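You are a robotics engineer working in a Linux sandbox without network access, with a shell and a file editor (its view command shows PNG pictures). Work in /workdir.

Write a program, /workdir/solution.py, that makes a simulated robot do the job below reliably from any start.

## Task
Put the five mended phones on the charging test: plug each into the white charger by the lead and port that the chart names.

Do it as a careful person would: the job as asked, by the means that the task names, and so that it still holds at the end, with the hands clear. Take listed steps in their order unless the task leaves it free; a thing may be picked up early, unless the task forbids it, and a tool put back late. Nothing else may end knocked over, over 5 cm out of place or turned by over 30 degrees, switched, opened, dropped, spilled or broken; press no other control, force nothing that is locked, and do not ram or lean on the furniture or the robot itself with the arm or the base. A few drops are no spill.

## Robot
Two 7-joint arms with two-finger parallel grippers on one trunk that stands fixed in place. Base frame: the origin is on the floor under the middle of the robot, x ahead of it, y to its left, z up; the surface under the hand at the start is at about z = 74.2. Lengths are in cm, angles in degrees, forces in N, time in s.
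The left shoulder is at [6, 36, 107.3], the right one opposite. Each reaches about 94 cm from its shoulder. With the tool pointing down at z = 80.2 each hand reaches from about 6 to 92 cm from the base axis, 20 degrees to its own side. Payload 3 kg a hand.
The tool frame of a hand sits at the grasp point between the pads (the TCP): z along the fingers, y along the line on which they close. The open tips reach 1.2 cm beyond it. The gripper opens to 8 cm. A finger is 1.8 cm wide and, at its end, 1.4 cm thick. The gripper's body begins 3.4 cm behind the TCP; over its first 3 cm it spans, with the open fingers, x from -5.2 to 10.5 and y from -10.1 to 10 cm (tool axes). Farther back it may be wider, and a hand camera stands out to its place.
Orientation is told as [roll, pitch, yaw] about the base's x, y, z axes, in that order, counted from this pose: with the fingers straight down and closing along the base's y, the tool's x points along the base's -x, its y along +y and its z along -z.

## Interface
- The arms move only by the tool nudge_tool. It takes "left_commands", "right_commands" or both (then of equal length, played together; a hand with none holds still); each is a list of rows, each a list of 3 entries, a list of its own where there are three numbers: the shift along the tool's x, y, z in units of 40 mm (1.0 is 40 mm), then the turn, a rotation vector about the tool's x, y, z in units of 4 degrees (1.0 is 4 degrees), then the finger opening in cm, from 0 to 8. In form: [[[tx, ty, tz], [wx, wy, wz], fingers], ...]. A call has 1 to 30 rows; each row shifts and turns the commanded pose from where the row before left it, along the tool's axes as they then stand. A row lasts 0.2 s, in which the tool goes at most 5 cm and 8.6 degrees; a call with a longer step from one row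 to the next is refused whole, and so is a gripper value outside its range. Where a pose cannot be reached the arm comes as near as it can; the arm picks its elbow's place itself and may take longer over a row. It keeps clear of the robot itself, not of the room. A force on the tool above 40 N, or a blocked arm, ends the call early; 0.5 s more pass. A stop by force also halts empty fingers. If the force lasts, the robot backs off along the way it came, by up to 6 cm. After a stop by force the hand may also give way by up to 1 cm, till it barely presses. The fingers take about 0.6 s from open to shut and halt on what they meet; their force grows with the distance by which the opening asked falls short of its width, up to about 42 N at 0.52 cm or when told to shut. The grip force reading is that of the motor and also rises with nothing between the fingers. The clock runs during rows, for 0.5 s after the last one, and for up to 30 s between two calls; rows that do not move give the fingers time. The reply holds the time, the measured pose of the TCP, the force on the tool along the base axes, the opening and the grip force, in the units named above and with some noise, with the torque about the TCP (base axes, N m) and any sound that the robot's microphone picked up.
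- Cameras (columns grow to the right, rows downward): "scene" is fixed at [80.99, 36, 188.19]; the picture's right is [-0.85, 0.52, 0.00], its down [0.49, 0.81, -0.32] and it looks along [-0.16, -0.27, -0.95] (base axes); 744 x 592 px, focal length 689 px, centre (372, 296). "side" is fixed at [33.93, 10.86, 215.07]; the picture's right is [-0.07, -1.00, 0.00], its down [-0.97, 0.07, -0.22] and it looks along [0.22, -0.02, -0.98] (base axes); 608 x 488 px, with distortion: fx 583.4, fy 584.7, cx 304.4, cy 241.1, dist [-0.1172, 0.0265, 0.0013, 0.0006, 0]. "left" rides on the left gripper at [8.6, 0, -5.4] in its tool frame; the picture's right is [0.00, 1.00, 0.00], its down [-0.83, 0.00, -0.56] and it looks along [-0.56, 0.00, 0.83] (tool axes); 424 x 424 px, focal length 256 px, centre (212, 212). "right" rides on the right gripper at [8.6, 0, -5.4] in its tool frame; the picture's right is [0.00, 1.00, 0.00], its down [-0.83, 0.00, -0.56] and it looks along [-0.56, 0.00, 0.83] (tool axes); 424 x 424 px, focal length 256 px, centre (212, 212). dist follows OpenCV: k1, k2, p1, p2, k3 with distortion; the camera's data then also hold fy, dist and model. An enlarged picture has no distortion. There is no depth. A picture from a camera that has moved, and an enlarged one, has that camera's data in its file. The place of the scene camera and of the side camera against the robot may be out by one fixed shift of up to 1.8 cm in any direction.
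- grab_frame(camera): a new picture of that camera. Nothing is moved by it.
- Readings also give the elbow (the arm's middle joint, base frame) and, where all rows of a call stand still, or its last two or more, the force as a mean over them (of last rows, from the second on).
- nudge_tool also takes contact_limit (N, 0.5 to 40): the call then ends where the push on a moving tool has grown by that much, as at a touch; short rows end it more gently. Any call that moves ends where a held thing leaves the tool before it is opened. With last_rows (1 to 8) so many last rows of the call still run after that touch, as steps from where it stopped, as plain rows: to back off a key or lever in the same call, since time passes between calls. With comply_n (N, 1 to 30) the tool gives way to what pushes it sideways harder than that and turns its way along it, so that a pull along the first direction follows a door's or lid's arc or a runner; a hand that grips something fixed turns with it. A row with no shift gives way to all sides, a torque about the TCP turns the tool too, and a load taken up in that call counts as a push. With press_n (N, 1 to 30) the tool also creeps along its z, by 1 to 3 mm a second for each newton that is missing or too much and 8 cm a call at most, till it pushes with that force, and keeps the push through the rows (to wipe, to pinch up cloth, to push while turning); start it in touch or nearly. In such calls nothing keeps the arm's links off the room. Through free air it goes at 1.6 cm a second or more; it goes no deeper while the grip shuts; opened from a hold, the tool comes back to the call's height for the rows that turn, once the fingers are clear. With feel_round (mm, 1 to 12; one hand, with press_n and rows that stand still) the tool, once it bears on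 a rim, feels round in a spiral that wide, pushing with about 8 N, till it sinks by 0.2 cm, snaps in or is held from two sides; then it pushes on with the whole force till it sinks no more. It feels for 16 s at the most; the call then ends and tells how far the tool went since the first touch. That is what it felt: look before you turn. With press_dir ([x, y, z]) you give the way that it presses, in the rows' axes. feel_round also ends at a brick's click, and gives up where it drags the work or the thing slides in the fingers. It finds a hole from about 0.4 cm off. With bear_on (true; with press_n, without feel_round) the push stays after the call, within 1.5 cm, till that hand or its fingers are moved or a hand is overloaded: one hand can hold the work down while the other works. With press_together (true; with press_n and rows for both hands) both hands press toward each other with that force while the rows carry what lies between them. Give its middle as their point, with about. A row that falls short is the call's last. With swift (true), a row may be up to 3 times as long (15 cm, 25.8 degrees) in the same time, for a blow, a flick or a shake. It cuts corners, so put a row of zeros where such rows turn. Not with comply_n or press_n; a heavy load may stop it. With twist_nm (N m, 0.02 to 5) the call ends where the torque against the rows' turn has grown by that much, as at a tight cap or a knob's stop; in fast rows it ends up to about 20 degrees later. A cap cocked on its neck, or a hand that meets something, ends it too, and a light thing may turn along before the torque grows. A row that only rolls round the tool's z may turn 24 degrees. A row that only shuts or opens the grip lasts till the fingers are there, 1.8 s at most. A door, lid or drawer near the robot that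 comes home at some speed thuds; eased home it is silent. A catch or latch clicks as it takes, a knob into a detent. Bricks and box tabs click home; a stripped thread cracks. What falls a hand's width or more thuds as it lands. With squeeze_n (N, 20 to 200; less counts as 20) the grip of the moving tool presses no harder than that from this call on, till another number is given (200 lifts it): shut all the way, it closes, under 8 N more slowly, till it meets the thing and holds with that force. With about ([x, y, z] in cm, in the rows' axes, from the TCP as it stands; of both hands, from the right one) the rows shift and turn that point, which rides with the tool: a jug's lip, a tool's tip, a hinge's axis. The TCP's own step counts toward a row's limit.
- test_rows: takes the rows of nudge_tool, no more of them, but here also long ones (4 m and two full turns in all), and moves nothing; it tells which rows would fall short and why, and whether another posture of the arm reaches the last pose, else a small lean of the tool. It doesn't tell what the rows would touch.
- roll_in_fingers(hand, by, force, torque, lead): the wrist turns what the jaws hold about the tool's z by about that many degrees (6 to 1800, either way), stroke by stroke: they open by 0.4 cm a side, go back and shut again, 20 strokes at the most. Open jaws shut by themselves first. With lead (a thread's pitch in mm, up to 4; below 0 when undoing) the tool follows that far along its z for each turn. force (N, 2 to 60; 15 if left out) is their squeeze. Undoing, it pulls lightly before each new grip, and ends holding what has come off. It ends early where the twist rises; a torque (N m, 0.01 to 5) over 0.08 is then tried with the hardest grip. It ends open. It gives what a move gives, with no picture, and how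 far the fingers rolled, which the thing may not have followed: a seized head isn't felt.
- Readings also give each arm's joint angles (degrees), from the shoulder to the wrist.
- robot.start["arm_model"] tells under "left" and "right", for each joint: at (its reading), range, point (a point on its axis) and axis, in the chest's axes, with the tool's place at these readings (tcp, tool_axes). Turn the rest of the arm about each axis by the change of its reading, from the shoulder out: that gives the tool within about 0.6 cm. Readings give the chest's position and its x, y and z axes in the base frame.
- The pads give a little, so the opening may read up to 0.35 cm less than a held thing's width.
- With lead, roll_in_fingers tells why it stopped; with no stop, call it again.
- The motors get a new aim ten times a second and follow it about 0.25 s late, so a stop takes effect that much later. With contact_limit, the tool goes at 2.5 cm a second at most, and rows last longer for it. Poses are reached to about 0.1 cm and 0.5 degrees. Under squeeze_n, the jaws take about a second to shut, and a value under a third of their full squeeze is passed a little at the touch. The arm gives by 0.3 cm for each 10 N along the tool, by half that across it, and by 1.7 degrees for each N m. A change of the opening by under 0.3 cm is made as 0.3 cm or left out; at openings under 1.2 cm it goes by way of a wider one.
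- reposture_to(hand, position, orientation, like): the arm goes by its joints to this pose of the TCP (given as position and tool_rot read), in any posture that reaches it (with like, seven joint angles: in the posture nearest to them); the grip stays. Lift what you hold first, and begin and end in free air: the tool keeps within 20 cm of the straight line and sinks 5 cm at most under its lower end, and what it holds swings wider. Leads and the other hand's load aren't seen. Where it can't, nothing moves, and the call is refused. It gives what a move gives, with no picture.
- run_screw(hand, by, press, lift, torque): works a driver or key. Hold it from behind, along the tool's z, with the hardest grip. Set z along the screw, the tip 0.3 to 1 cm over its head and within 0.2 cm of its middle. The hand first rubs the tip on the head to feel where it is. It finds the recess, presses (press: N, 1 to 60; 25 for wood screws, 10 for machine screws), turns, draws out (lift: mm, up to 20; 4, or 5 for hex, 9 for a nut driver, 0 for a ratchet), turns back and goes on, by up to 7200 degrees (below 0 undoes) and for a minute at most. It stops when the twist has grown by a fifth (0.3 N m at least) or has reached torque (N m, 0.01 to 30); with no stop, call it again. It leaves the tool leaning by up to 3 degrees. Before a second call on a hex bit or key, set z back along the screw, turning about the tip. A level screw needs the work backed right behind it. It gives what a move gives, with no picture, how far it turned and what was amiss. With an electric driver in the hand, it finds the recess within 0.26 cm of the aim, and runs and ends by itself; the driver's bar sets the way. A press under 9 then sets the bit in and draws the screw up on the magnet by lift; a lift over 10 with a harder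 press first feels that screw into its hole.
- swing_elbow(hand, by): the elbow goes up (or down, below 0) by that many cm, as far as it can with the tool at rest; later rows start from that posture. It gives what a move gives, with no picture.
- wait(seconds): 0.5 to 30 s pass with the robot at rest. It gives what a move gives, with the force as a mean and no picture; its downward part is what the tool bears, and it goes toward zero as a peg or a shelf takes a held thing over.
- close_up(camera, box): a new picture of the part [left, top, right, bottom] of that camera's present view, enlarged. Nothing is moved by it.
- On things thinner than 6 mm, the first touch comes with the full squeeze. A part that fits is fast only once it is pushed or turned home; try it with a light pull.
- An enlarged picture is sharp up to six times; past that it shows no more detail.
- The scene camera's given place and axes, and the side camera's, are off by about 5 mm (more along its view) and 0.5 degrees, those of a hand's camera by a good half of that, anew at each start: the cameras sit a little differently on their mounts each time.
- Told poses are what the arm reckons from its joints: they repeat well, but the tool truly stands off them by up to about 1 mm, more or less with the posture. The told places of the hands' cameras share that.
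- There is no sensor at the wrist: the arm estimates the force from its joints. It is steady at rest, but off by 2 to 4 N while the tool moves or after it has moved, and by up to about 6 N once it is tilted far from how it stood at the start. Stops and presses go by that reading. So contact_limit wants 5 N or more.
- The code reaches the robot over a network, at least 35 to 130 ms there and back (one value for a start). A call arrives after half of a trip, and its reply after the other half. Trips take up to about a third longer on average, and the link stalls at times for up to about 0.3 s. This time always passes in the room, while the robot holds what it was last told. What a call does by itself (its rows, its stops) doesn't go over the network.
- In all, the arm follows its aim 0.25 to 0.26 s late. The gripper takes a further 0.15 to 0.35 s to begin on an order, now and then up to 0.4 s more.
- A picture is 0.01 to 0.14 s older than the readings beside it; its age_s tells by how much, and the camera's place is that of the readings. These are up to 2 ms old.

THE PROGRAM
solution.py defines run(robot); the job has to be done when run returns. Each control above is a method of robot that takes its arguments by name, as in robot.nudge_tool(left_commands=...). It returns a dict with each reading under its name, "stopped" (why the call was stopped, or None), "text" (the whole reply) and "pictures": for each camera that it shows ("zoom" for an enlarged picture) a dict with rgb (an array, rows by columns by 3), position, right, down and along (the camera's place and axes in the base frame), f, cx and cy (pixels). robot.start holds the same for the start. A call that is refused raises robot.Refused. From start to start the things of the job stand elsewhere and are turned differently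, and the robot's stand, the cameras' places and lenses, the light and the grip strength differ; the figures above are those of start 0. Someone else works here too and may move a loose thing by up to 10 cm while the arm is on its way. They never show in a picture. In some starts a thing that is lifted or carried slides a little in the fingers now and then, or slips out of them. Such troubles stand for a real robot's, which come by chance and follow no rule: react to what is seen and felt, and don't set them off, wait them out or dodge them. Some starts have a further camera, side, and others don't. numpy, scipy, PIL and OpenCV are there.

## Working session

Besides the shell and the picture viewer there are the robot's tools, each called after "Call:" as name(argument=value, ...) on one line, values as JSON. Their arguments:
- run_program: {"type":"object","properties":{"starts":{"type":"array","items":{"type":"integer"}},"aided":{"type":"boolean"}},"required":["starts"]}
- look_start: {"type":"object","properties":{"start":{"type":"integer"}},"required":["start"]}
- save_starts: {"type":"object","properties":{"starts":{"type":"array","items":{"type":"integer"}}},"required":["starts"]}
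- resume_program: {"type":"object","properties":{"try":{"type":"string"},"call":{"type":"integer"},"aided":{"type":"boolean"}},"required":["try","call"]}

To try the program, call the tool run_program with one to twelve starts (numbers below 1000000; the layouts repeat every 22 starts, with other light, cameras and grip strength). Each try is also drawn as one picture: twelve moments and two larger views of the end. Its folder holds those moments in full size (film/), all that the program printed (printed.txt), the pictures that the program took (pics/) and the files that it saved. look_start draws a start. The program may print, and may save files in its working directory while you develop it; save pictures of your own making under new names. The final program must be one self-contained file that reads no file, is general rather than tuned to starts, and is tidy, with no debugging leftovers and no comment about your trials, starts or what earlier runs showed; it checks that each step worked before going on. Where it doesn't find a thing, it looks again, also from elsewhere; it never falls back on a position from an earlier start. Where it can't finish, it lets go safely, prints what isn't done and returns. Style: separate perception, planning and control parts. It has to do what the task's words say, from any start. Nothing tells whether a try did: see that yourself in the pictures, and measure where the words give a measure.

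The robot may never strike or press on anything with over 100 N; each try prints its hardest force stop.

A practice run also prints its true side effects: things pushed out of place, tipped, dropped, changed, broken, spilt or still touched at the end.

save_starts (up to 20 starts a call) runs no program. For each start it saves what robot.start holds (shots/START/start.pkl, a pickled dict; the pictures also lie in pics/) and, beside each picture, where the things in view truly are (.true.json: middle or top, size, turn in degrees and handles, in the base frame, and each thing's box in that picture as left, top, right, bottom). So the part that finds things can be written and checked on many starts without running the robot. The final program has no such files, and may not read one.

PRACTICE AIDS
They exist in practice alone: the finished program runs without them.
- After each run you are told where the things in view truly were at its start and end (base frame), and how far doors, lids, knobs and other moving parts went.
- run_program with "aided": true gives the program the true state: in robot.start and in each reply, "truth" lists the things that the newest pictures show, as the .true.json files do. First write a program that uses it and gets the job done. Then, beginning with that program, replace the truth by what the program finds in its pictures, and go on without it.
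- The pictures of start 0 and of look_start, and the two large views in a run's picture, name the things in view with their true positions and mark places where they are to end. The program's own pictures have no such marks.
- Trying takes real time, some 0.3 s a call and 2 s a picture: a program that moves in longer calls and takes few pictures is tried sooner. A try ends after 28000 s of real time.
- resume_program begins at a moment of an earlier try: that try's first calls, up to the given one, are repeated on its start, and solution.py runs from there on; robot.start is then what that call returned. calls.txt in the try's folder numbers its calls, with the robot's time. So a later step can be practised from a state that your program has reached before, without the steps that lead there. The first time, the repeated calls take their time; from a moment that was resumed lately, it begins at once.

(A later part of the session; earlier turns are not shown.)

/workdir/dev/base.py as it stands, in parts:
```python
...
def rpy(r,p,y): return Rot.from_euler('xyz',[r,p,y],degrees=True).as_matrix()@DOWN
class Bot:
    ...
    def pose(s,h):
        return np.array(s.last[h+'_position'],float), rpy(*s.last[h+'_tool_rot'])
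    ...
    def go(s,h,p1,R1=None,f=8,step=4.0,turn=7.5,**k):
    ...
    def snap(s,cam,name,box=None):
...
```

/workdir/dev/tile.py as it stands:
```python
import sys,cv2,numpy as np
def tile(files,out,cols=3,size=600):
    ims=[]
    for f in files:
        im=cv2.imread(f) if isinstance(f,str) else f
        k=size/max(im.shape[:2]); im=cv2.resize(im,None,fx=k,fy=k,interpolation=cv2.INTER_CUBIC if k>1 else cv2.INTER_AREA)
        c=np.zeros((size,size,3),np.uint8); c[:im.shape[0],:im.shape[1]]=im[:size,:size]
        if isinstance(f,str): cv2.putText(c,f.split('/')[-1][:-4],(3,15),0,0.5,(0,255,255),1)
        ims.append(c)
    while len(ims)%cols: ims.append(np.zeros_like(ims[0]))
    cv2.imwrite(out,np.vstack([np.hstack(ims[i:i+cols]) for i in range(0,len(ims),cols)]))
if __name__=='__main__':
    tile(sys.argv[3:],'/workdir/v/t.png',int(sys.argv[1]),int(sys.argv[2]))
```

View /workdir/v/t.png

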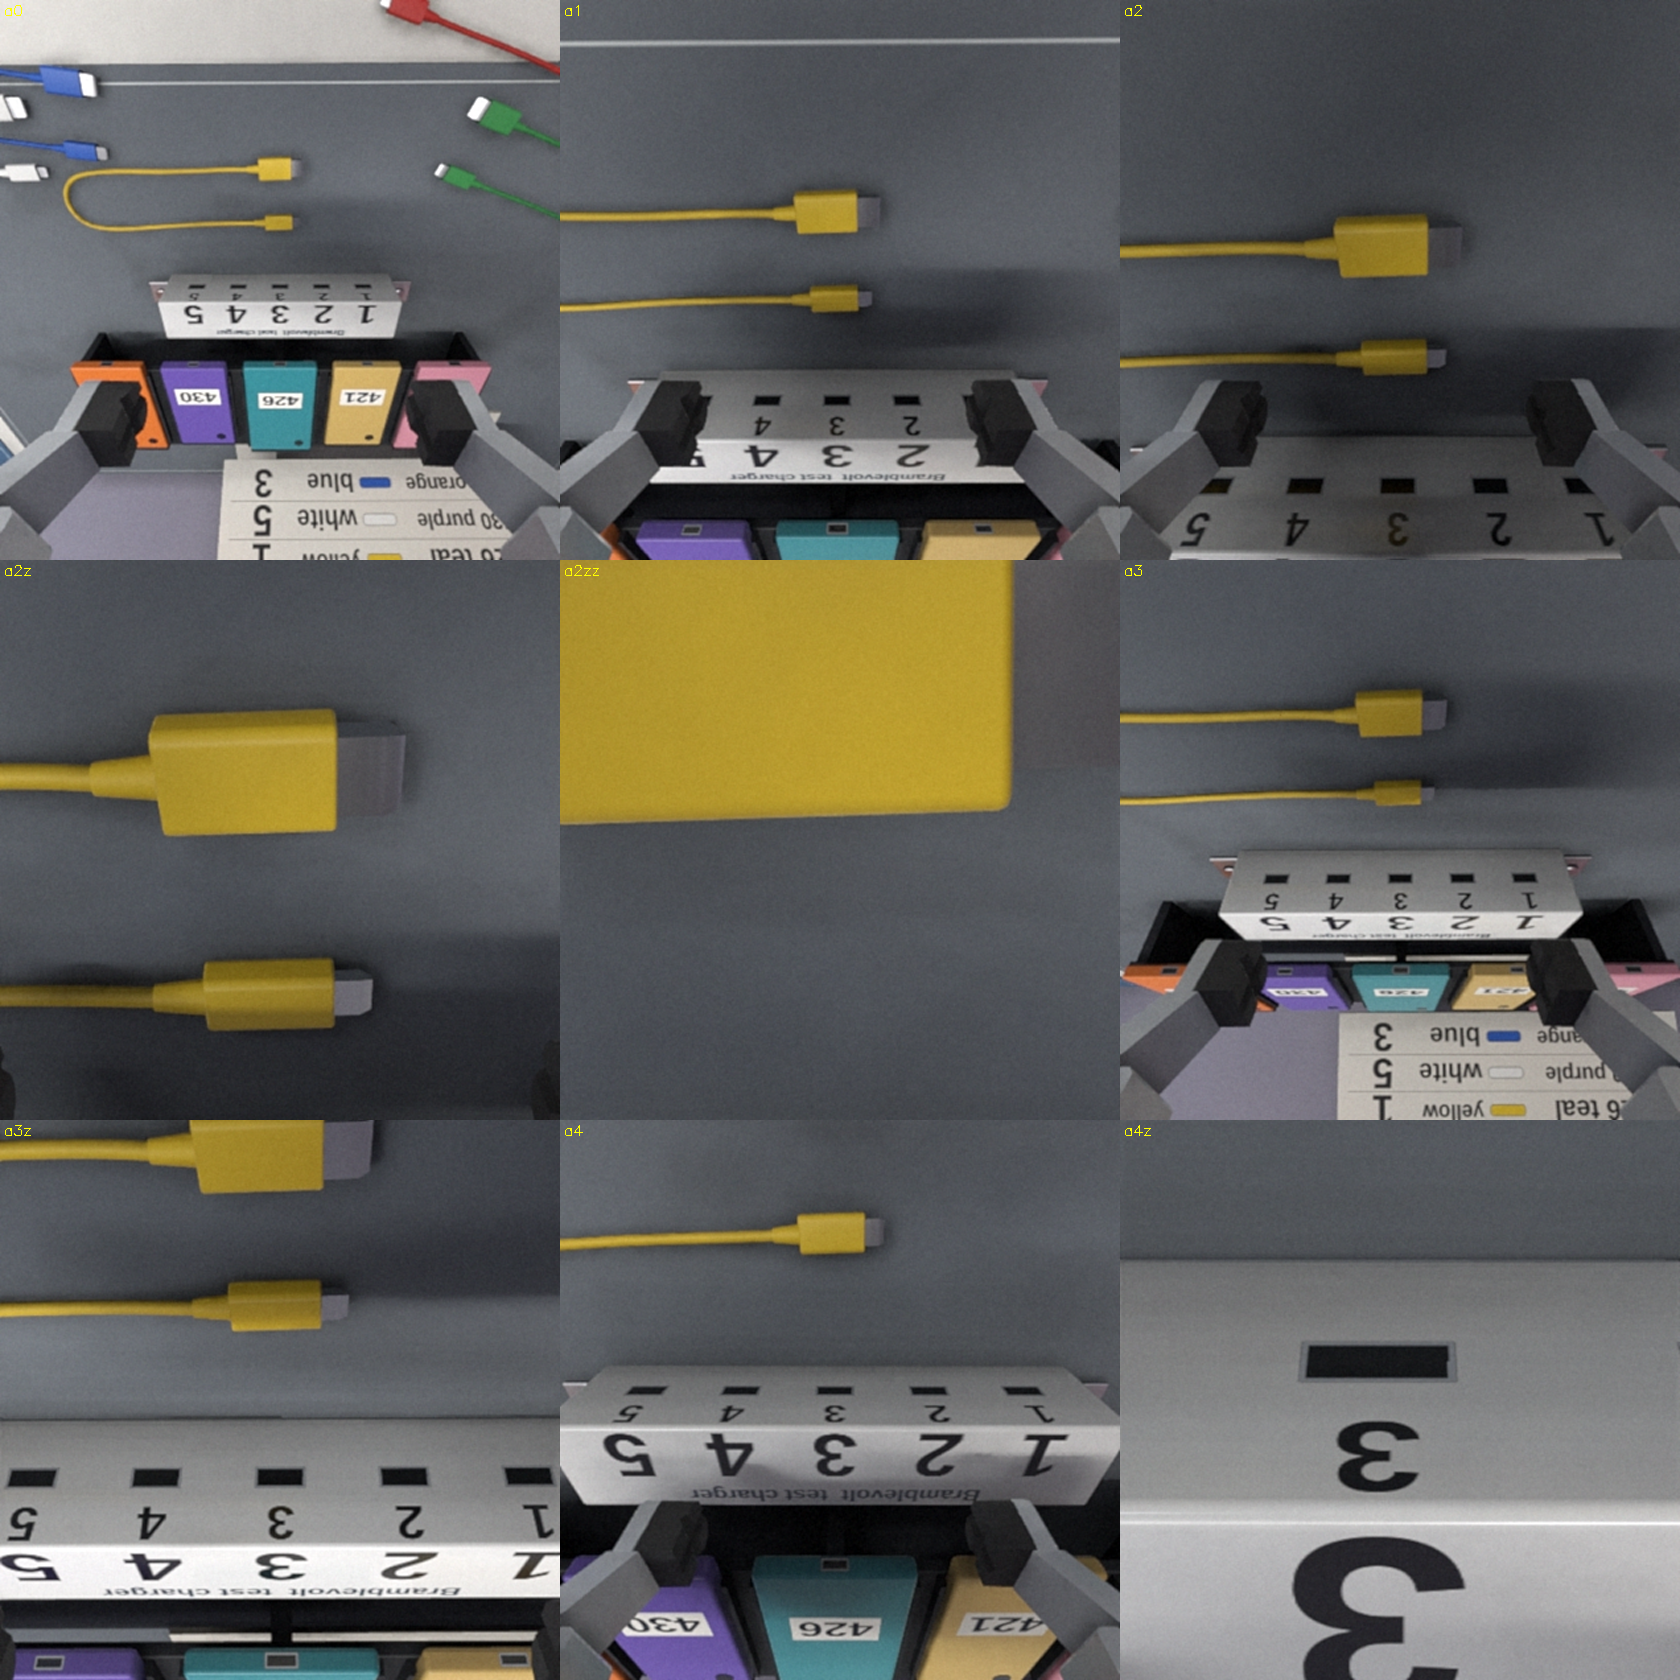

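```bash
cd /workdir; cat >> dev/base.py <<'E'
def proj(pic,P):
    d=np.asarray(P,float)-pic['position']; z=d@pic['along']
    return np.stack([pic['cx']+pic['f']*(d@pic['right'])/z,pic['cy']+pic['f']*(d@pic['down'])/z],-1)
def ray(pic,uv):
    v=pic['along']+pic['right']*(uv[0]-pic['cx'])/pic['f']+pic['down']*(uv[1]-pic['cy'])/pic['f']
    return v/np.linalg.norm(v)
def campic(b,h):
    p,R=b.pose(h)
    return dict(position=p+R@[8.6,0,-5.4],right=R@[0,1,0],down=R@[-.8273,0,-.5618],along=R@[-.5618,0,.8273],f=256.3,cx=212,cy=212)
def zoom(b,h,P,name,half=35):
    u=proj(campic(b,h),P); u=np.clip(u,half,424-half)
    return b.snap(h,name,[u[0]-half,u[1]-half,u[0]+half,u[1]+half])
E
cat dev/base.py > solution.py; cat >> solution.py <<'E'
def run(robot):
    b=Bot(robot)
    b.go('left',[45,45,105],rpy(0,0,0))
    b.go('right',[62,9,92],rpy(0,-45,0))
    b.go('right',[64,9,82],rpy(0,-45,0))
    b.snap('right','b0')
    zoom(b,'right',[69.5,9,76],'b1')
    zoom(b,'right',[69.5,9,76],'b1w',100)
    b.go('right',[70,9,84],rpy(0,-45,0))
    b.snap('right','b2')
    for i,y in enumerate([-6.2,1.4,9,16.6,24.2]):
        b.go('right',[72,y,84],rpy(0,-45,0))
        zoom(b,'right',[76.2,y,80],'c%d'%i,50)
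    b.go('right',[55,9,92],rpy(0,0,0))
    b.go('right',[55,5,90],rpy(0,-45,90))
    for i,P in enumerate([[57,22.2,74.6],[61,20.9,74.5],[46.7,16,74.4],[51,15.1,74.3]]):
        b.go('right',np.array(P)+[0,-1,7.5],rpy(0,-40,90))
        zoom(b,'right',P,'d%d'%i,35)
    b.go('right',[55,5,90],rpy(0,0,0))
    b.go('left',[50,20,90],rpy(0,-40,-90))
    b.go('right',[50,-45,105],rpy(0,0,0))
    for i,P in enumerate([[60.8,10.7,74.6],[65.2,10.6,74.5],[55.4,-3.1,74.6],[59.8,-3.7,74.5],[56.7,-8.4,74.6],[61.1,-8.7,74.5]]):
        b.go('left',np.array(P)+[-1 if i==1 else 0,1,7.5],rpy(0,-40,-90))
        zoom(b,'left',P,'e%d'%i,35)
E
```

```text
(no output)
```

Call:
run_program(starts=[0])

```text
start 0: the program ran to its end; ended at 44 s after 43 calls; force stops 0; side effects: none; picture: runs/004_start0/film.png
truly, at the start (base frame, cm): green lead middle [62.8, 32.6, 74.4]; large green plug middle [57.3, 23.7, 74.6], turned 160.0 degrees; oval green plug middle [61.4, 22.2, 74.5], turned 160.0 degrees; red lead middle [52.2, 26.8, 74.3]; large red plug middle [47.1, 17.6, 74.4], turned 164.0 degrees; small red plug middle [51.4, 16.4, 74.3], turned 163.0 degrees; yellow lead middle [63.4, -1.0, 74.4]; large yellow plug middle [60.8, 9.1, 74.6], turned 2.0 degrees; oval yellow plug middle [65.2, 9.2, 74.5], turned 2.0 degrees; white lead middle [59.3, -20.2, 74.4]; large white plug middle [56.7, -10.0, 74.6], turned 1.0 degrees; small white plug middle [61.1, -10.0, 74.5], turned 1.0 degrees; blue lead middle [56.1, -15.0, 74.5]; large blue plug middle [55.2, -4.7, 74.6], turned -7.0 degrees; oval blue plug middle [59.6, -5.1, 74.5], turned -7.0 degrees; mended phone middle [82.5, -6.2, 80.0], turned -90.0 degrees
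truly, at the end (base frame, cm): green lead middle [62.8, 32.6, 74.4]; large green plug middle [57.3, 23.7, 74.6], turned 160.0 degrees; oval green plug middle [61.4, 22.2, 74.5], turned 160.0 degrees; red lead middle [52.2, 26.8, 74.3]; large red plug middle [47.1, 17.6, 74.4], turned 164.0 degrees; small red plug middle [51.4, 16.4, 74.3], turned 163.0 degrees; yellow lead middle [63.4, -1.0, 74.4]; large yellow plug middle [60.8, 9.1, 74.6], turned 2.0 degrees; oval yellow plug middle [65.2, 9.2, 74.5], turned 2.0 degrees; white lead middle [59.3, -20.2, 74.4]; large white plug middle [56.7, -10.0, 74.6], turned 1.0 degrees; small white plug middle [61.1, -10.0, 74.5], turned 1.0 degrees; blue lead middle [56.1, -15.0, 74.5]; large blue plug middle [55.2, -4.7, 74.6], turned -7.0 degrees; oval blue plug middle [59.6, -5.1, 74.5], turned -7.0 degrees; mended phone middle [82.5, -6.2, 80.0], turned -90.0 degrees
  0.4s
go right [55  9 92] -> [55.0, 8.94, 91.91] [0.1, -0.3, 0.2] F [0.6, 0.6, -1.1] open 8.02 0.1 None t 16.0 [] 0.7s
go right [55  5 90] -> [54.98, 5.06, 90.03] [0.0, -44.9, 89.9] F [1.5, -4.5, 0.1] open 8.02 0.0 None t 19.6 [] 1.1s
go right [57.  21.2 82.1] -> [56.98, 21.2, 82.18] [0.3, -39.9, 89.9] F [0.2, -6.9, 1.6] open 8.02 0.0 None t 21.2 [] 0.5s
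snap d0 (424, 424, 3) 1552.5 224.1 581.5 [56.86 11.06 80.6 ]  0.6s
go right [61.  19.9 82. ] -> [61.01, 19.79, 81.86] [0.3, -39.9, 89.8] F [-0.1, -3.7, 0.7] open 8.02 0.2 None t 22.4 [] 0.6s
snap d1 (424, 424, 3) 1552.5 218.1 551.2 [60.93  9.7  80.39]  0.4s
go right [46.7 15.  81.9] -> [46.62, 15.09, 81.93] [-0.3, -40.1, 90.0] F [0.3, -3.6, -0.7] open 8.02 0.1 None t 24.1 [] 0.5s
snap d2 (424, 424, 3) 1552.5 218.1 587.5 [46.54  4.95 80.41]  0.4s
go right [51.  14.1 81.8] -> [51.11, 14.11, 81.75] [-0.1, -40.0, 90.1] F [0.0, -5.0, -0.6] open 8.02 0.1 None t 25.4 [] 0.3s
snap d3 (424, 424, 3) 1552.5 199.9 569.4 [51.06  4.02 80.28]  0.4s
go right [55  5 90] -> [54.98, 4.97, 90.01] [-0.1, 0.4, -0.4] F [-0.6, -0.1, -0.5] open 8.02 0.1 None t 28.9 [] 1.0s
go left [50 20 90] -> [49.96, 19.94, 89.95] [0.2, -40.0, -90.2] F [-0.1, 0.2, -0.4] open 8.02 0.2 None t 32.1 [] 1.1s
go right [ 50 -45 105] -> [50.08, -45.05, 105.01] [0.1, -0.4, 0.1] F [-0.6, 0.2, -1.0] open 8.02 0.1 None t 35.5 [] 1.0s
go left [60.8 11.7 82.1] -> [60.81, 11.66, 82.16] [-0.1, -40.0, -90.3] F [-0.1, -0.2, -1.6] open 8.02 0.0 None t 37.0 [] 0.7s
snap e0 (424, 424, 3) 1552.5 212.0 587.5 [60.83 21.83 80.72]  0.4s
go left [64.2 11.6 82. ] -> [64.19, 11.67, 82.0] [-0.2, -40.0, -89.8] F [0.8, 0.2, 0.4] open 8.02 0.0 None t 38.0 [] 0.3s
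snap e1 (424, 424, 3) 1552.5 84.8 569.4 [64.14 21.83 80.64]  0.3s
go left [55.4 -2.1 82.1] -> [55.39, -2.14, 82.07] [-0.1, -39.9, -89.6] F [0.1, -0.2, 0.0] open 8.02 0.1 None t 39.9 [] 0.5s
snap e2 (424, 424, 3) 1552.5 212.0 575.4 [55.33  7.98 80.73]  0.4s
go left [59.8 -2.7 82. ] -> [59.81, -2.73, 81.96] [0.3, -40.1, -90.6] F [1.0, -0.5, 0.8] open 8.02 0.0 None t 41.2 [] 0.4s
snap e3 (424, 424, 3) 1552.5 218.1 575.4 [59.87  7.44 80.6 ]  0.5s
go left [56.7 -7.4 82.1] -> [56.79, -7.4, 82.14] [-0.1, -39.8, -89.7] F [-0.9, 0.0, -0.2] open 8.02 0.0 None t 42.4 [] 0.3s
snap e4 (424, 424, 3) 1552.5 224.1 581.5 [56.73  2.69 80.8 ]  0.3s
go left [61.1 -7.7 82. ] -> [61.07, -7.68, 82.02] [0.1, -39.9, -90.1] F [-1.4, -0.8, 0.8] open 8.02 0.0 None t 43.6 [] 0.3s
snap e5 (424, 424, 3) 1552.5 212.0 575.4 [61.02  2.46 80.62]  0.4s
```

```bash
cd /workdir/runs/004_start0; python3 - <<'E'
import sys; sys.path.insert(0,'/workdir/dev')
from tile import *
fs='b0 b1 b1w b2 c0 c1 c2 c3 c4 d0 d1 d2 d3 e0 e1 e2 e3 e4 e5'.split()
ims=[]
for f in fs:
    im=cv2.imread(f+'.png')[::-1,::-1].copy(); cv2.putText(im,f,(3,15),0,0.5,(0,255,255),1); ims.append(im)
tile(ims,'/workdir/v/t.png',5,390)
E
```

```text
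(no output)
```

View /workdir/v/t.png

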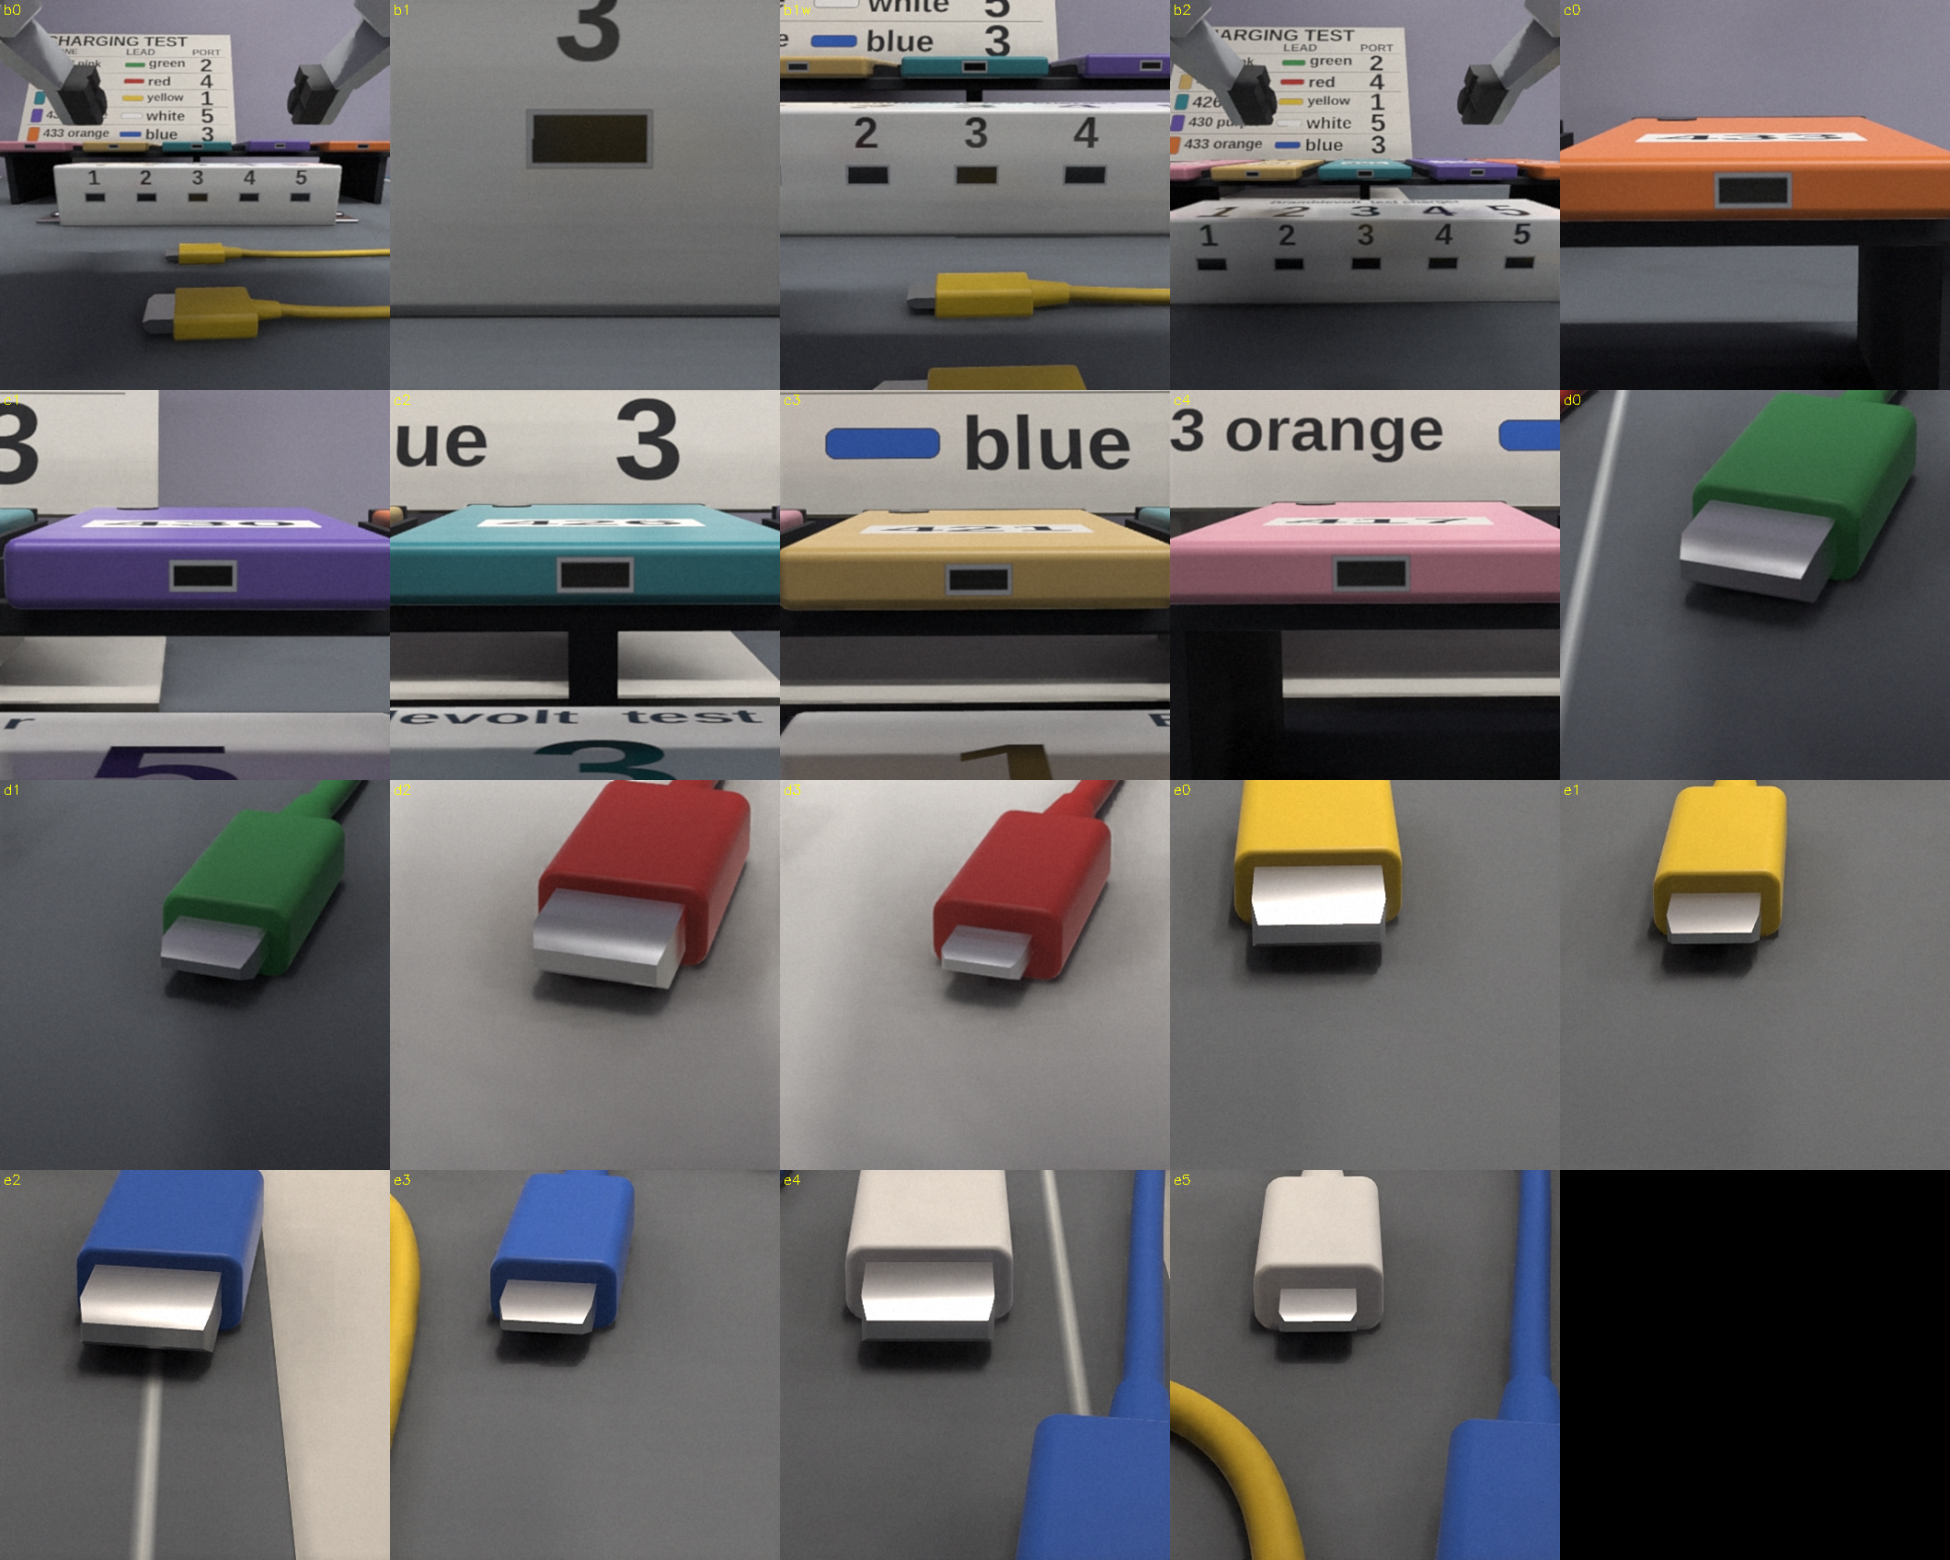

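```bash
cd /workdir; cat > dev/geo1.py <<'E'
import sys; sys.path.insert(0,'/workdir/dev')
from base import *
from scipy.optimize import least_squares
def L(r,n): return pickle.load(open(f'/workdir/runs/{r}/{n}.pkl','rb'))
def blobs(pic,P,rad):
    g=cv2.cvtColor(pic['rgb'],cv2.COLOR_RGB2GRAY).astype(np.float32)
    u=proj(pic,P); k=pic['f']/np.linalg.norm(P-pic['position'])
    if not (0<u[0]<424 and 0<u[1]<424): return None
    x0,x1=int(max(0,u[0]-rad[0]*k)),int(min(424,u[0]+rad[0]*k)); y0,y1=int(max(0,u[1]-rad[1]*k)),int(min(424,u[1]+rad[1]*k))
    s=cv2.resize(g[y0:y1,x0:x1],None,fx=4,fy=4,interpolation=cv2.INTER_CUBIC)
    th=(np.percentile(s,3)+np.median(s))/2
    n,l,st,c=cv2.connectedComponentsWithStats((s<th).astype(np.uint8))
    best=None
    for i in range(1,n):
        x,y,w,h,a=st[i]
        if x==0 or y==0 or x+w==s.shape[1] or y+h==s.shape[0]: continue
        if a/w/h<.7 or w/4/k<.5: continue
        best=((c[i]+.5)/4+[x0,y0],w/4/k,h/4/k)
    return best
obs=[]
for r,n in [('003_start0',x) for x in 'a0 a1 a2 a3 a3z a4 a4z'.split()]+[('004_start0',x) for x in 'b0 b1 b1w b2'.split()]:
    pic,st=L(r,n)
    for i in range(5):
        b=blobs(pic,np.array([69.3,9+(2-i)*3.0,76.2]),(1.4,.9))
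        if b: obs.append((pic,st,i,b[0])); print(n,i,np.round(b[0],1),np.round(b[1:],2))
def cam(pic,x):
    R=np.stack([pic['right'],pic['down'],pic['along']],1)
    R2=R@Rot.from_rotvec(x[3:6]).as_matrix()
    return dict(pic,position=pic['position']+R@x[:3],right=R2[:,0],down=R2[:,1],along=R2[:,2])
def res(x):
    o=[]
    for pic,st,i,u in obs:
        P=x[6:9]+[x[10]*(2-i),(2-i)*x[9],0]
        o+=list((proj(cam(pic,x),P)-u)*np.linalg.norm(P-pic['position'])/pic['f'])
    return np.r_[o,x[:3]*.05,x[3:6]*2]
r=least_squares(res,[0,0,0,0,0,0,69.3,9,76.2,3,0],loss='soft_l1',f_scale=.03)
print(np.round(r.x,3),np.degrees(r.x[3:6]),np.round(r.fun,2))
E
python3 dev/geo1.py
```

```text
a3 2 [212.2 241.1] [1.26 0.45]
a3 3 [165.3 241.5] [1.31 0.47]
a3z 2 [212.2 270.5] [1.28 0.46]
a3z 3 [118.1 271. ] [1.34 0.5 ]
b0 1 [264.5 209.3] [1.28 0.51]
b0 2 [208.7 209.3] [1.25 0.52]
b0 3 [153.2 209.3] [1.28 0.51]
b1 2 [206.6 272.8] [1.27 0.53]
b1w 1 [328.2 233.4] [1.29 0.54]
b1w 2 [210.1 233.5] [1.26 0.53]
b1w 3 [ 92.3 233.6] [1.3  0.54]
[-1.0000e-03  1.5000e-02  7.6000e-02  0.0000e+00 -6.0000e-03  4.0000e-03
  7.0355e+01  8.7700e+00  7.6300e+01  3.6080e+00  4.0000e-03] [ 0.01466781 -0.34218909  0.240779  ] [-0.01  0.   -0.01 -0.01 -0.    0.    0.01 -0.    0.   -0.01  0.01 -0.
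  0.01  0.   -0.01  0.01 -0.   -0.   -0.   -0.   -0.    0.   -0.    0.
  0.    0.   -0.01  0.01]
```

```bash
cd /workdir; cat >> dev/base.py <<'E'
def truth(b,cam='scene',key=None):
    r=b.r.grab_frame(camera=cam)
    T={t['name']:t for t in r['truth']}
    if key:
        for n,t in T.items():
            if key in n: print('   T',{k:v for k,v in t.items() if k!='size'})
    return T
def fine(b,h,p,R,f,n=3):
    for i in range(n):
        b.go(h,p,R,f)
        q,Q=b.pose(h)
        if np.linalg.norm(q-p)<.03: break
E
cat dev/base.py > solution.py; cat >> solution.py <<'E'
def run(robot):
    b=Bot(robot); h='right'
    b.go('left',[45,45,105],rpy(0,0,0))
    b.go(h,[60.8,8.4,82],rpy(0,0,92),3.2)
    b.snap(h,'a0')
    fine(b,h,[60.8,8.4,76.5],rpy(0,0,92),3.2)
    b.snap(h,'a1')
    b.go(h,[60.8,8.4,75.0],rpy(0,0,92),3.2,step=.2,contact_limit=6)
    print(b.last['text'])
    fine(b,h,[60.8,8.4,75.5],rpy(0,0,92),3.2)
    b.snap(h,'a2')
    b.last=robot.nudge_tool(right_commands=[[[0,0,0],[0,0,0],0]]*3); print(b.last['text'])
    b.snap(h,'a3'); zoom(b,h,[60.8,9.1,74.6],'a3z',50)
    truth(b,'scene','yellow')
    b.go(h,[60.8,8.4,78],rpy(0,0,92),0)
    zoom(b,h,[60.8,9.1,77.1],'a4z',50)
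    truth(b,'scene','yellow')
    b.go(h,[64,16,78],rpy(0,0,0),0)
    b.snap(h,'a5')
    truth(b,h,'yellow')
    fine(b,h,[67.4,16,77.2],rpy(0,0,0),0)
    b.snap(h,'a6'); zoom(b,h,[69.5,16,76.3],'a6z',50)
    truth(b,h,'yellow')
    for i in range(12):
        b.go(h,[67.6+.2*i,16,77.2],rpy(0,0,0),0)
        print(b.last['text'].split('\n')[-1])
        if i%3==2: zoom(b,h,[69.5,16,76.3],'b%02d'%i,50)
        if b.last[h+'_force'][0]<-25: break
    truth(b,h,'yellow')
    print(b.last['text'])
    b.last=robot.nudge_tool(right_commands=[[[0,0,0],[0,0,0],2.4]]*3)
    p,R=b.pose(h)
    b.go(h,p+[0,0,12],R,2.4)
    b.go(h,p+[-5,0,15],R,8)
    b.snap(h,'c0')
    truth(b,h,'yellow')
E
```

```text
(no output)
```

Call:
run_program(starts=[0], aided=true)

```text
start 0: the program ran to its end; ended at 40 s after 50 calls; force stops 0; side effects: none; picture: runs/005_start0/film.png
truly, at the start (base frame, cm): green lead middle [62.8, 32.6, 74.4]; large green plug middle [57.3, 23.7, 74.6], turned 160.0 degrees; oval green plug middle [61.4, 22.2, 74.5], turned 160.0 degrees; red lead middle [52.2, 26.8, 74.3]; large red plug middle [47.1, 17.6, 74.4], turned 164.0 degrees; small red plug middle [51.4, 16.4, 74.3], turned 163.0 degrees; yellow lead middle [63.4, -1.0, 74.4]; large yellow plug middle [60.8, 9.1, 74.6], turned 2.0 degrees; oval yellow plug middle [65.2, 9.2, 74.5], turned 2.0 degrees; white lead middle [59.3, -20.2, 74.4]; large white plug middle [56.7, -10.0, 74.6], turned 1.0 degrees; small white plug middle [61.1, -10.0, 74.5], turned 1.0 degrees; blue lead middle [56.1, -15.0, 74.5]; large blue plug middle [55.2, -4.7, 74.6], turned -7.0 degrees; oval blue plug middle [59.6, -5.1, 74.5], turned -7.0 degrees; mended phone middle [82.5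, -6.2, 80.0], turned -90.0 degrees
truly, at the end (base frame, cm): green lead middle [62.8, 32.6, 74.4]; large green plug middle [57.3, 23.7, 74.6], turned 160.0 degrees; oval green plug middle [61.4, 22.2, 74.5], turned 160.0 degrees; red lead middle [52.2, 26.8, 74.3]; large red plug middle [47.1, 17.6, 74.4], turned 164.0 degrees; small red plug middle [51.4, 16.4, 74.3], turned 163.0 degrees; yellow lead middle [57.5, 12.5, 74.4]; large yellow plug middle [68.0, 15.2, 74.6], turned -87.0 degrees; oval yellow plug middle [67.3, 10.8, 74.5], turned -80.0 degrees; white lead middle [59.3, -20.2, 74.4]; large white plug middle [56.7, -10.0, 74.6], turned 1.0 degrees; small white plug middle [61.1, -10.0, 74.5], turned 1.0 degrees; blue lead middle [56.1, -15.0, 74.5]; large blue plug middle [55.2, -4.7, 74.6], turned -7.0 degrees; oval blue plug middle [59.6, -5.1, 74.5], turned -7.0 degrees; mended phone middle [82.2, 16.6, 80.0], turned -90.0 degrees
 33.4 [] 0.6s
chest axes: [[1.0, 0.0, 0.0], [0.0, 1.0, 0.0], [0.0, 0.0, 1.0]]
go right [69.6 16.  77.2] -> [67.6, 15.36, 77.29] [0.2, -0.2, -0.1] F [-1.0, -1.8, -1.2] open 1.48 42.2 None t 34.4 [] 0.7s
chest axes: [[1.0, 0.0, 0.0], [0.0, 1.0, 0.0], [0.0, 0.0, 1.0]]
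go right [69.8 16.  77.2] -> [67.61, 15.36, 77.32] [0.2, -0.2, -0.1] F [-1.2, -1.5, -0.4] open 1.48 42.0 None t 35.2 [] 0.5s
chest axes: [[1.0, 0.0, 0.0], [0.0, 1.0, 0.0], [0.0, 0.0, 1.0]]
snap b11 (424, 424, 3) 1086.8 152.6 -275.6 [58.88 15.34 82.62]  0.5s
   T {'name': 'yellow lead', 'centre': [57.7, 12.6, 74.8], 'corners': [[65.1, 10.4, 74.5], [65.8, 15.3, 76.4], [51.5, 14.3, 74.2], [51.6, 10.9, 74.3]], 'top_z': 76.4}
   T {'name': 'large yellow plug', 'centre': [68.3, 15.4, 76.4], 'yaw': -90.0, 'tilt': 90, 'foot_top_z': [76.0, 76.8]}
   T {'name': 'oval yellow plug', 'centre': [67.3, 10.8, 74.5], 'yaw': -80.0, 'tilt': 90, 'foot_top_z': [74.2, 74.9]}
t: 35.2
left_position: [45.0, 45.02, 105.0]
left_tool_rot: [0.0, 0.0, 0.0]
left_force: [-0.4, 2.5, -0.1]
left_moment: [-0.42, 0.08, 0.23]
left_opening: 8.02
left_grip_force: 0.1
left_joint angles: [-7.7, -24.5, -5.1, 147.0, -2.5, 57.4, -11.0]
left_elbow: [0.29, 35.99, 139.5]
right_position: [67.61, 15.36, 77.32]
right_tool_rot: [0.2, -0.2, -0.1]
right_force: [-1.2, -1.5, -0.4]
right_moment: [0.08, -0.18, -0.2]
right_opening: 1.48
right_grip_force: 42.0
right_joint angles: [34.7, 83.7, 18.6, 26.6, -19.5, 70.9, 43.5]
right_elbow: [31.01, -15.52, 103.01]
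right hand out of reach, approached as far as the arm can: row 1 (row 1: the arm is stretched; short by 2.3 cm and 0.0 degrees)
right joints allow a turn about the tool's z of: [80.0, -250.0]
chest position: [0.01, -0.03, 107.29]
chest axes: [[1.0, 0.0, 0.0], [0.0, 1.0, 0.0], [0.0, 0.0, 1.0]]
go right [67.61 15.36 89.31] -> [67.57, 15.4, 89.29] [0.2, -0.1, -0.1] F [0.3, -0.7, -0.6] open 2.39 0.1 None t 38.2 [] 0.6s
go right [62.61 15.36 92.31] -> [62.64, 15.27, 92.29] [0.1, -0.3, -0.2] F [0.0, -0.8, 0.1] open 8.02 0.0 None t 39.8 [] 0.7s
snap c0 (424, 424, 3) 256.3 212.0 212.0 [53.9  15.28 97.59]  0.4s
   T {'name': 'yellow lead', 'centre': [57.5, 12.5, 74.4], 'corners': [[65.1, 10.4, 74.5], [65.6, 15.1, 74.6], [51.2, 14.1, 74.3], [51.2, 11.0, 74.3]], 'top_z': 74.6}
   T {'name': 'large yellow plug', 'centre': [68.0, 15.2, 74.6], 'yaw': -87.0, 'tilt': 90, 'foot_top_z': [74.2, 75.0]}
   T {'name': 'oval yellow plug', 'centre': [67.3, 10.8, 74.5], 'yaw': -80.0, 'tilt': 90, 'foot_top_z': [74.2, 74.9]}
```

```bash
cd /workdir/runs/005_start0; grep -v -E '^(left_|right_|chest|t:)' printed.txt | cut -c1-230 | head -42; python3 - <<'E'
import sys; sys.path.insert(0,'/workdir/dev')
from tile import *
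fs='a0 a1 a2 a3 a3z a4z a5 a6 a6z c0'.split()
ims=[]
for f in fs:
    im=cv2.imread(f+'.png')[::-1,::-1].copy(); cv2.putText(im,f,(3,15),0,0.5,(0,255,255),1); ims.append(im)
tile(ims,'/workdir/v/t.png',5,390)
E
```

```text
go left [ 45  45 105] -> [44.96, 45.06, 105.01] [-0.2, -0.1, -0.1] F [-1.2, 0.3, -0.8] open 8.02 0.1 None t 1.4 [] 0.5s
go right [60.8  8.4 82. ] -> [60.79, 8.37, 81.96] [-0.1, -0.1, 92.2] F [-1.6, -1.9, 0.2] open 3.23 0.1 None t 4.8 [] 0.9s
snap a0 (424, 424, 3) 256.3 212.0 212.0 [60.97 -0.26 87.32] ['stopped', 'text', 'taken', 'truth', 'pictures'] 0.5s
go right [60.8  8.4 76.5] -> [60.79, 8.38, 76.46] [0.2, 0.2, 92.1] F [-0.6, -1.0, -1.7] open 3.23 0.0 None t 6.1 [] 0.4s
go right [60.8  8.4 76.5] -> [60.84, 8.44, 76.56] [-0.1, -0.1, 91.7] F [-1.8, -0.3, -1.6] open 3.23 0.1 None t 6.9 [] 0.4s
go right [60.8  8.4 76.5] -> [60.79, 8.39, 76.55] [-0.1, -0.2, 91.7] F [-1.1, -0.4, -1.5] open 3.23 0.1 None t 7.8 [] 0.3s
snap a1 (424, 424, 3) 256.3 212.0 212.0 [60.96 -0.25 81.88]  0.4s
go right [60.8  8.4 75. ] -> [60.81, 8.42, 75.46] [-0.1, -0.1, 92.2] F [-1.0, -0.5, 0.4] open 3.23 0.0 stopped in row 8 (right hand): the force on the tool changed by as much as was asked; the commanded pose now lies on the row's 
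right joints allow a turn about the tool's z of: [190.0, -180.0]
stopped in row 8 (right hand): the force on the tool changed by as much as was asked; the commanded pose now lies on the row's line, as far along as the tool got
go right [60.8  8.4 75.5] -> [60.7, 8.37, 75.46] [0.2, 0.3, 92.2] F [0.0, -1.7, 0.1] open 3.23 0.1 None t 11.1 [] 0.3s
go right [60.8  8.4 75.5] -> [60.88, 8.41, 75.51] [0.0, 0.0, 91.9] F [0.4, -1.4, -0.3] open 3.23 0.0 None t 12.0 [] 0.5s
go right [60.8  8.4 75.5] -> [60.77, 8.43, 75.5] [0.0, 0.0, 91.9] F [0.3, -1.6, 0.2] open 3.23 0.1 None t 12.8 [] 0.3s
snap a2 (424, 424, 3) 256.3 212.0 212.0 [60.97 -0.2  80.87]  0.4s
right joints allow a turn about the tool's z of: [190.0, -180.0]
snap a3 (424, 424, 3) 256.3 212.0 212.0 [60.98 -0.2  80.88]  0.5s
snap a3z (424, 424, 3) 1086.8 220.5 -212.0 [60.98 -0.2  80.88]  0.5s
   T {'name': 'yellow lead', 'centre': [63.4, -1.0, 74.4], 'corners': [[65.1, -7.4, 74.4], [65.3, 7.0, 74.5], [60.9, 6.7, 74.6], [62.0, -7.4, 74.4]], 'top_z': 74.6}
   T {'name': 'large yellow plug', 'centre': [60.8, 9.1, 74.6], 'yaw': 2.0, 'tilt': 90, 'foot_top_z': [74.2, 75.0]}
   T {'name': 'oval yellow plug', 'centre': [65.2, 9.2, 74.5], 'yaw': 2.0, 'tilt': 90, 'foot_top_z': [74.2, 74.9]}
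go right [60.8  8.4 78. ] -> [60.81, 8.33, 77.89] [0.1, 0.0, 91.8] F [-0.7, -1.0, -1.3] open 1.48 42.2 None t 15.7 [] 0.7s
snap a4z (424, 424, 3) 1086.8 216.2 -233.2 [61.01 -0.29 83.27]  0.5s
   T {'name': 'yellow lead', 'centre': [63.4, -1.0, 75.1], 'corners': [[65.4, -7.1, 74.4], [65.3, 7.0, 74.6], [60.9, 6.6, 77.1], [62.0, -7.2, 74.6]], 'top_z': 77.1}
   T {'name': 'large yellow plug', 'centre': [60.8, 9.0, 77.1], 'yaw': 2.0, 'tilt': 90, 'foot_top_z': [76.7, 77.5]}
   T {'name': 'oval yellow plug', 'centre': [65.2, 9.2, 74.5], 'yaw': 2.0, 'tilt': 90, 'foot_top_z': [74.2, 74.9]}
go right [64 16 78] -> [63.9, 16.1, 78.18] [0.0, -0.3, 0.4] F [-0.5, -1.1, -0.5] open 1.48 41.6 None t 19.4 [] 3.4s
snap a5 (424, 424, 3) 256.3 212.0 212.0 [55.15 15.98 83.45]  0.6s
   T {'name': 'yellow lead', 'centre': [55.9, 11.1, 75.0], 'corners': [[64.6, 10.2, 74.6], [62.1, 16.0, 77.2], [49.6, 10.8, 74.3], [50.4, 7.7, 74.2]], 'top_z': 77.2}
   T {'name': 'large yellow plug', 'centre': [64.6, 16.1, 77.2], 'yaw': -89.0, 'tilt': 90, 'foot_top_z': [76.8, 77.6]}
   T {'name': 'oval yellow plug', 'centre': [66.7, 10.9, 74.5], 'yaw': -72.0, 'tilt': 90, 'foot_top_z': [74.2, 74.9]}
go right [67.4 16.  77.2] -> [67.27, 15.83, 77.26] [0.2, -0.3, -0.1] F [-0.2, -1.3, -0.6] open 1.48 42.4 None t 22.2 [] 2.1s
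go right [67.4 16.  77.2] -> [67.28, 15.81, 77.37] [0.3, -0.3, -0.1] F [0.5, -0.7, -0.2] open 1.48 41.7 None t 23.0 [] 0.9s
go right [67.4 16.  77.2] -> [67.27, 15.83, 77.36] [0.3, -0.3, -0.1] F [1.0, 0.2, -1.2] open 1.48 42.1 None t 23.9 [] 0.6s
snap a6 (424, 424, 3) 256.3 212.0 212.0 [58.52 15.81 82.63]  0.5s
snap a6z (424, 424, 3) 1086.8 199.3 -292.6 [58.52 15.81 82.62]  0.5s
   T {'name': 'yellow lead', 'centre': [57.5, 12.6, 74.8], 'corners': [[65.0, 10.4, 74.5], [65.5, 15.8, 76.4], [51.3, 14.1, 74.2], [51.5, 10.6, 74.3]], 'top_z': 76.4}
   T {'name': 'large yellow plug', 'centre': [67.9, 15.8, 76.4], 'yaw': -90.0, 'tilt': 90, 'foot_top_z': [76.0, 76.8]}
   T {'name': 'oval yellow plug', 'centre': [67.2, 10.8, 74.5], 'yaw': -79.0, 'tilt': 90, 'foot_top_z': [74.2, 74.9]}
go right [67.6 16.  77.2] -> [67.3, 15.81, 77.32] [0.3, -0.3, -0.1] F [-0.5, -0.6, -1.0] open 1.48 42.3 None t 25.2 [] 0.7s
go right [67.8 16.  77.2] -> [67.26, 15.81, 77.26] [0.3, -0.3, -0.1] F [-0.7, -0.8, -1.0] open 1.48 42.1 None t 26.0 [] 0.5s
go right [68.  16.  77.2] -> [67.31, 15.68, 77.27] [0.2, -0.3, -0.1] F [-1.2, -1.2, -0.7] open 1.48 42.2 None t 27.1 [] 0.7s
snap b02 (424, 424, 3) 1086.8 182.3 -296.8 [58.59 15.68 82.59]  0.5s
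```

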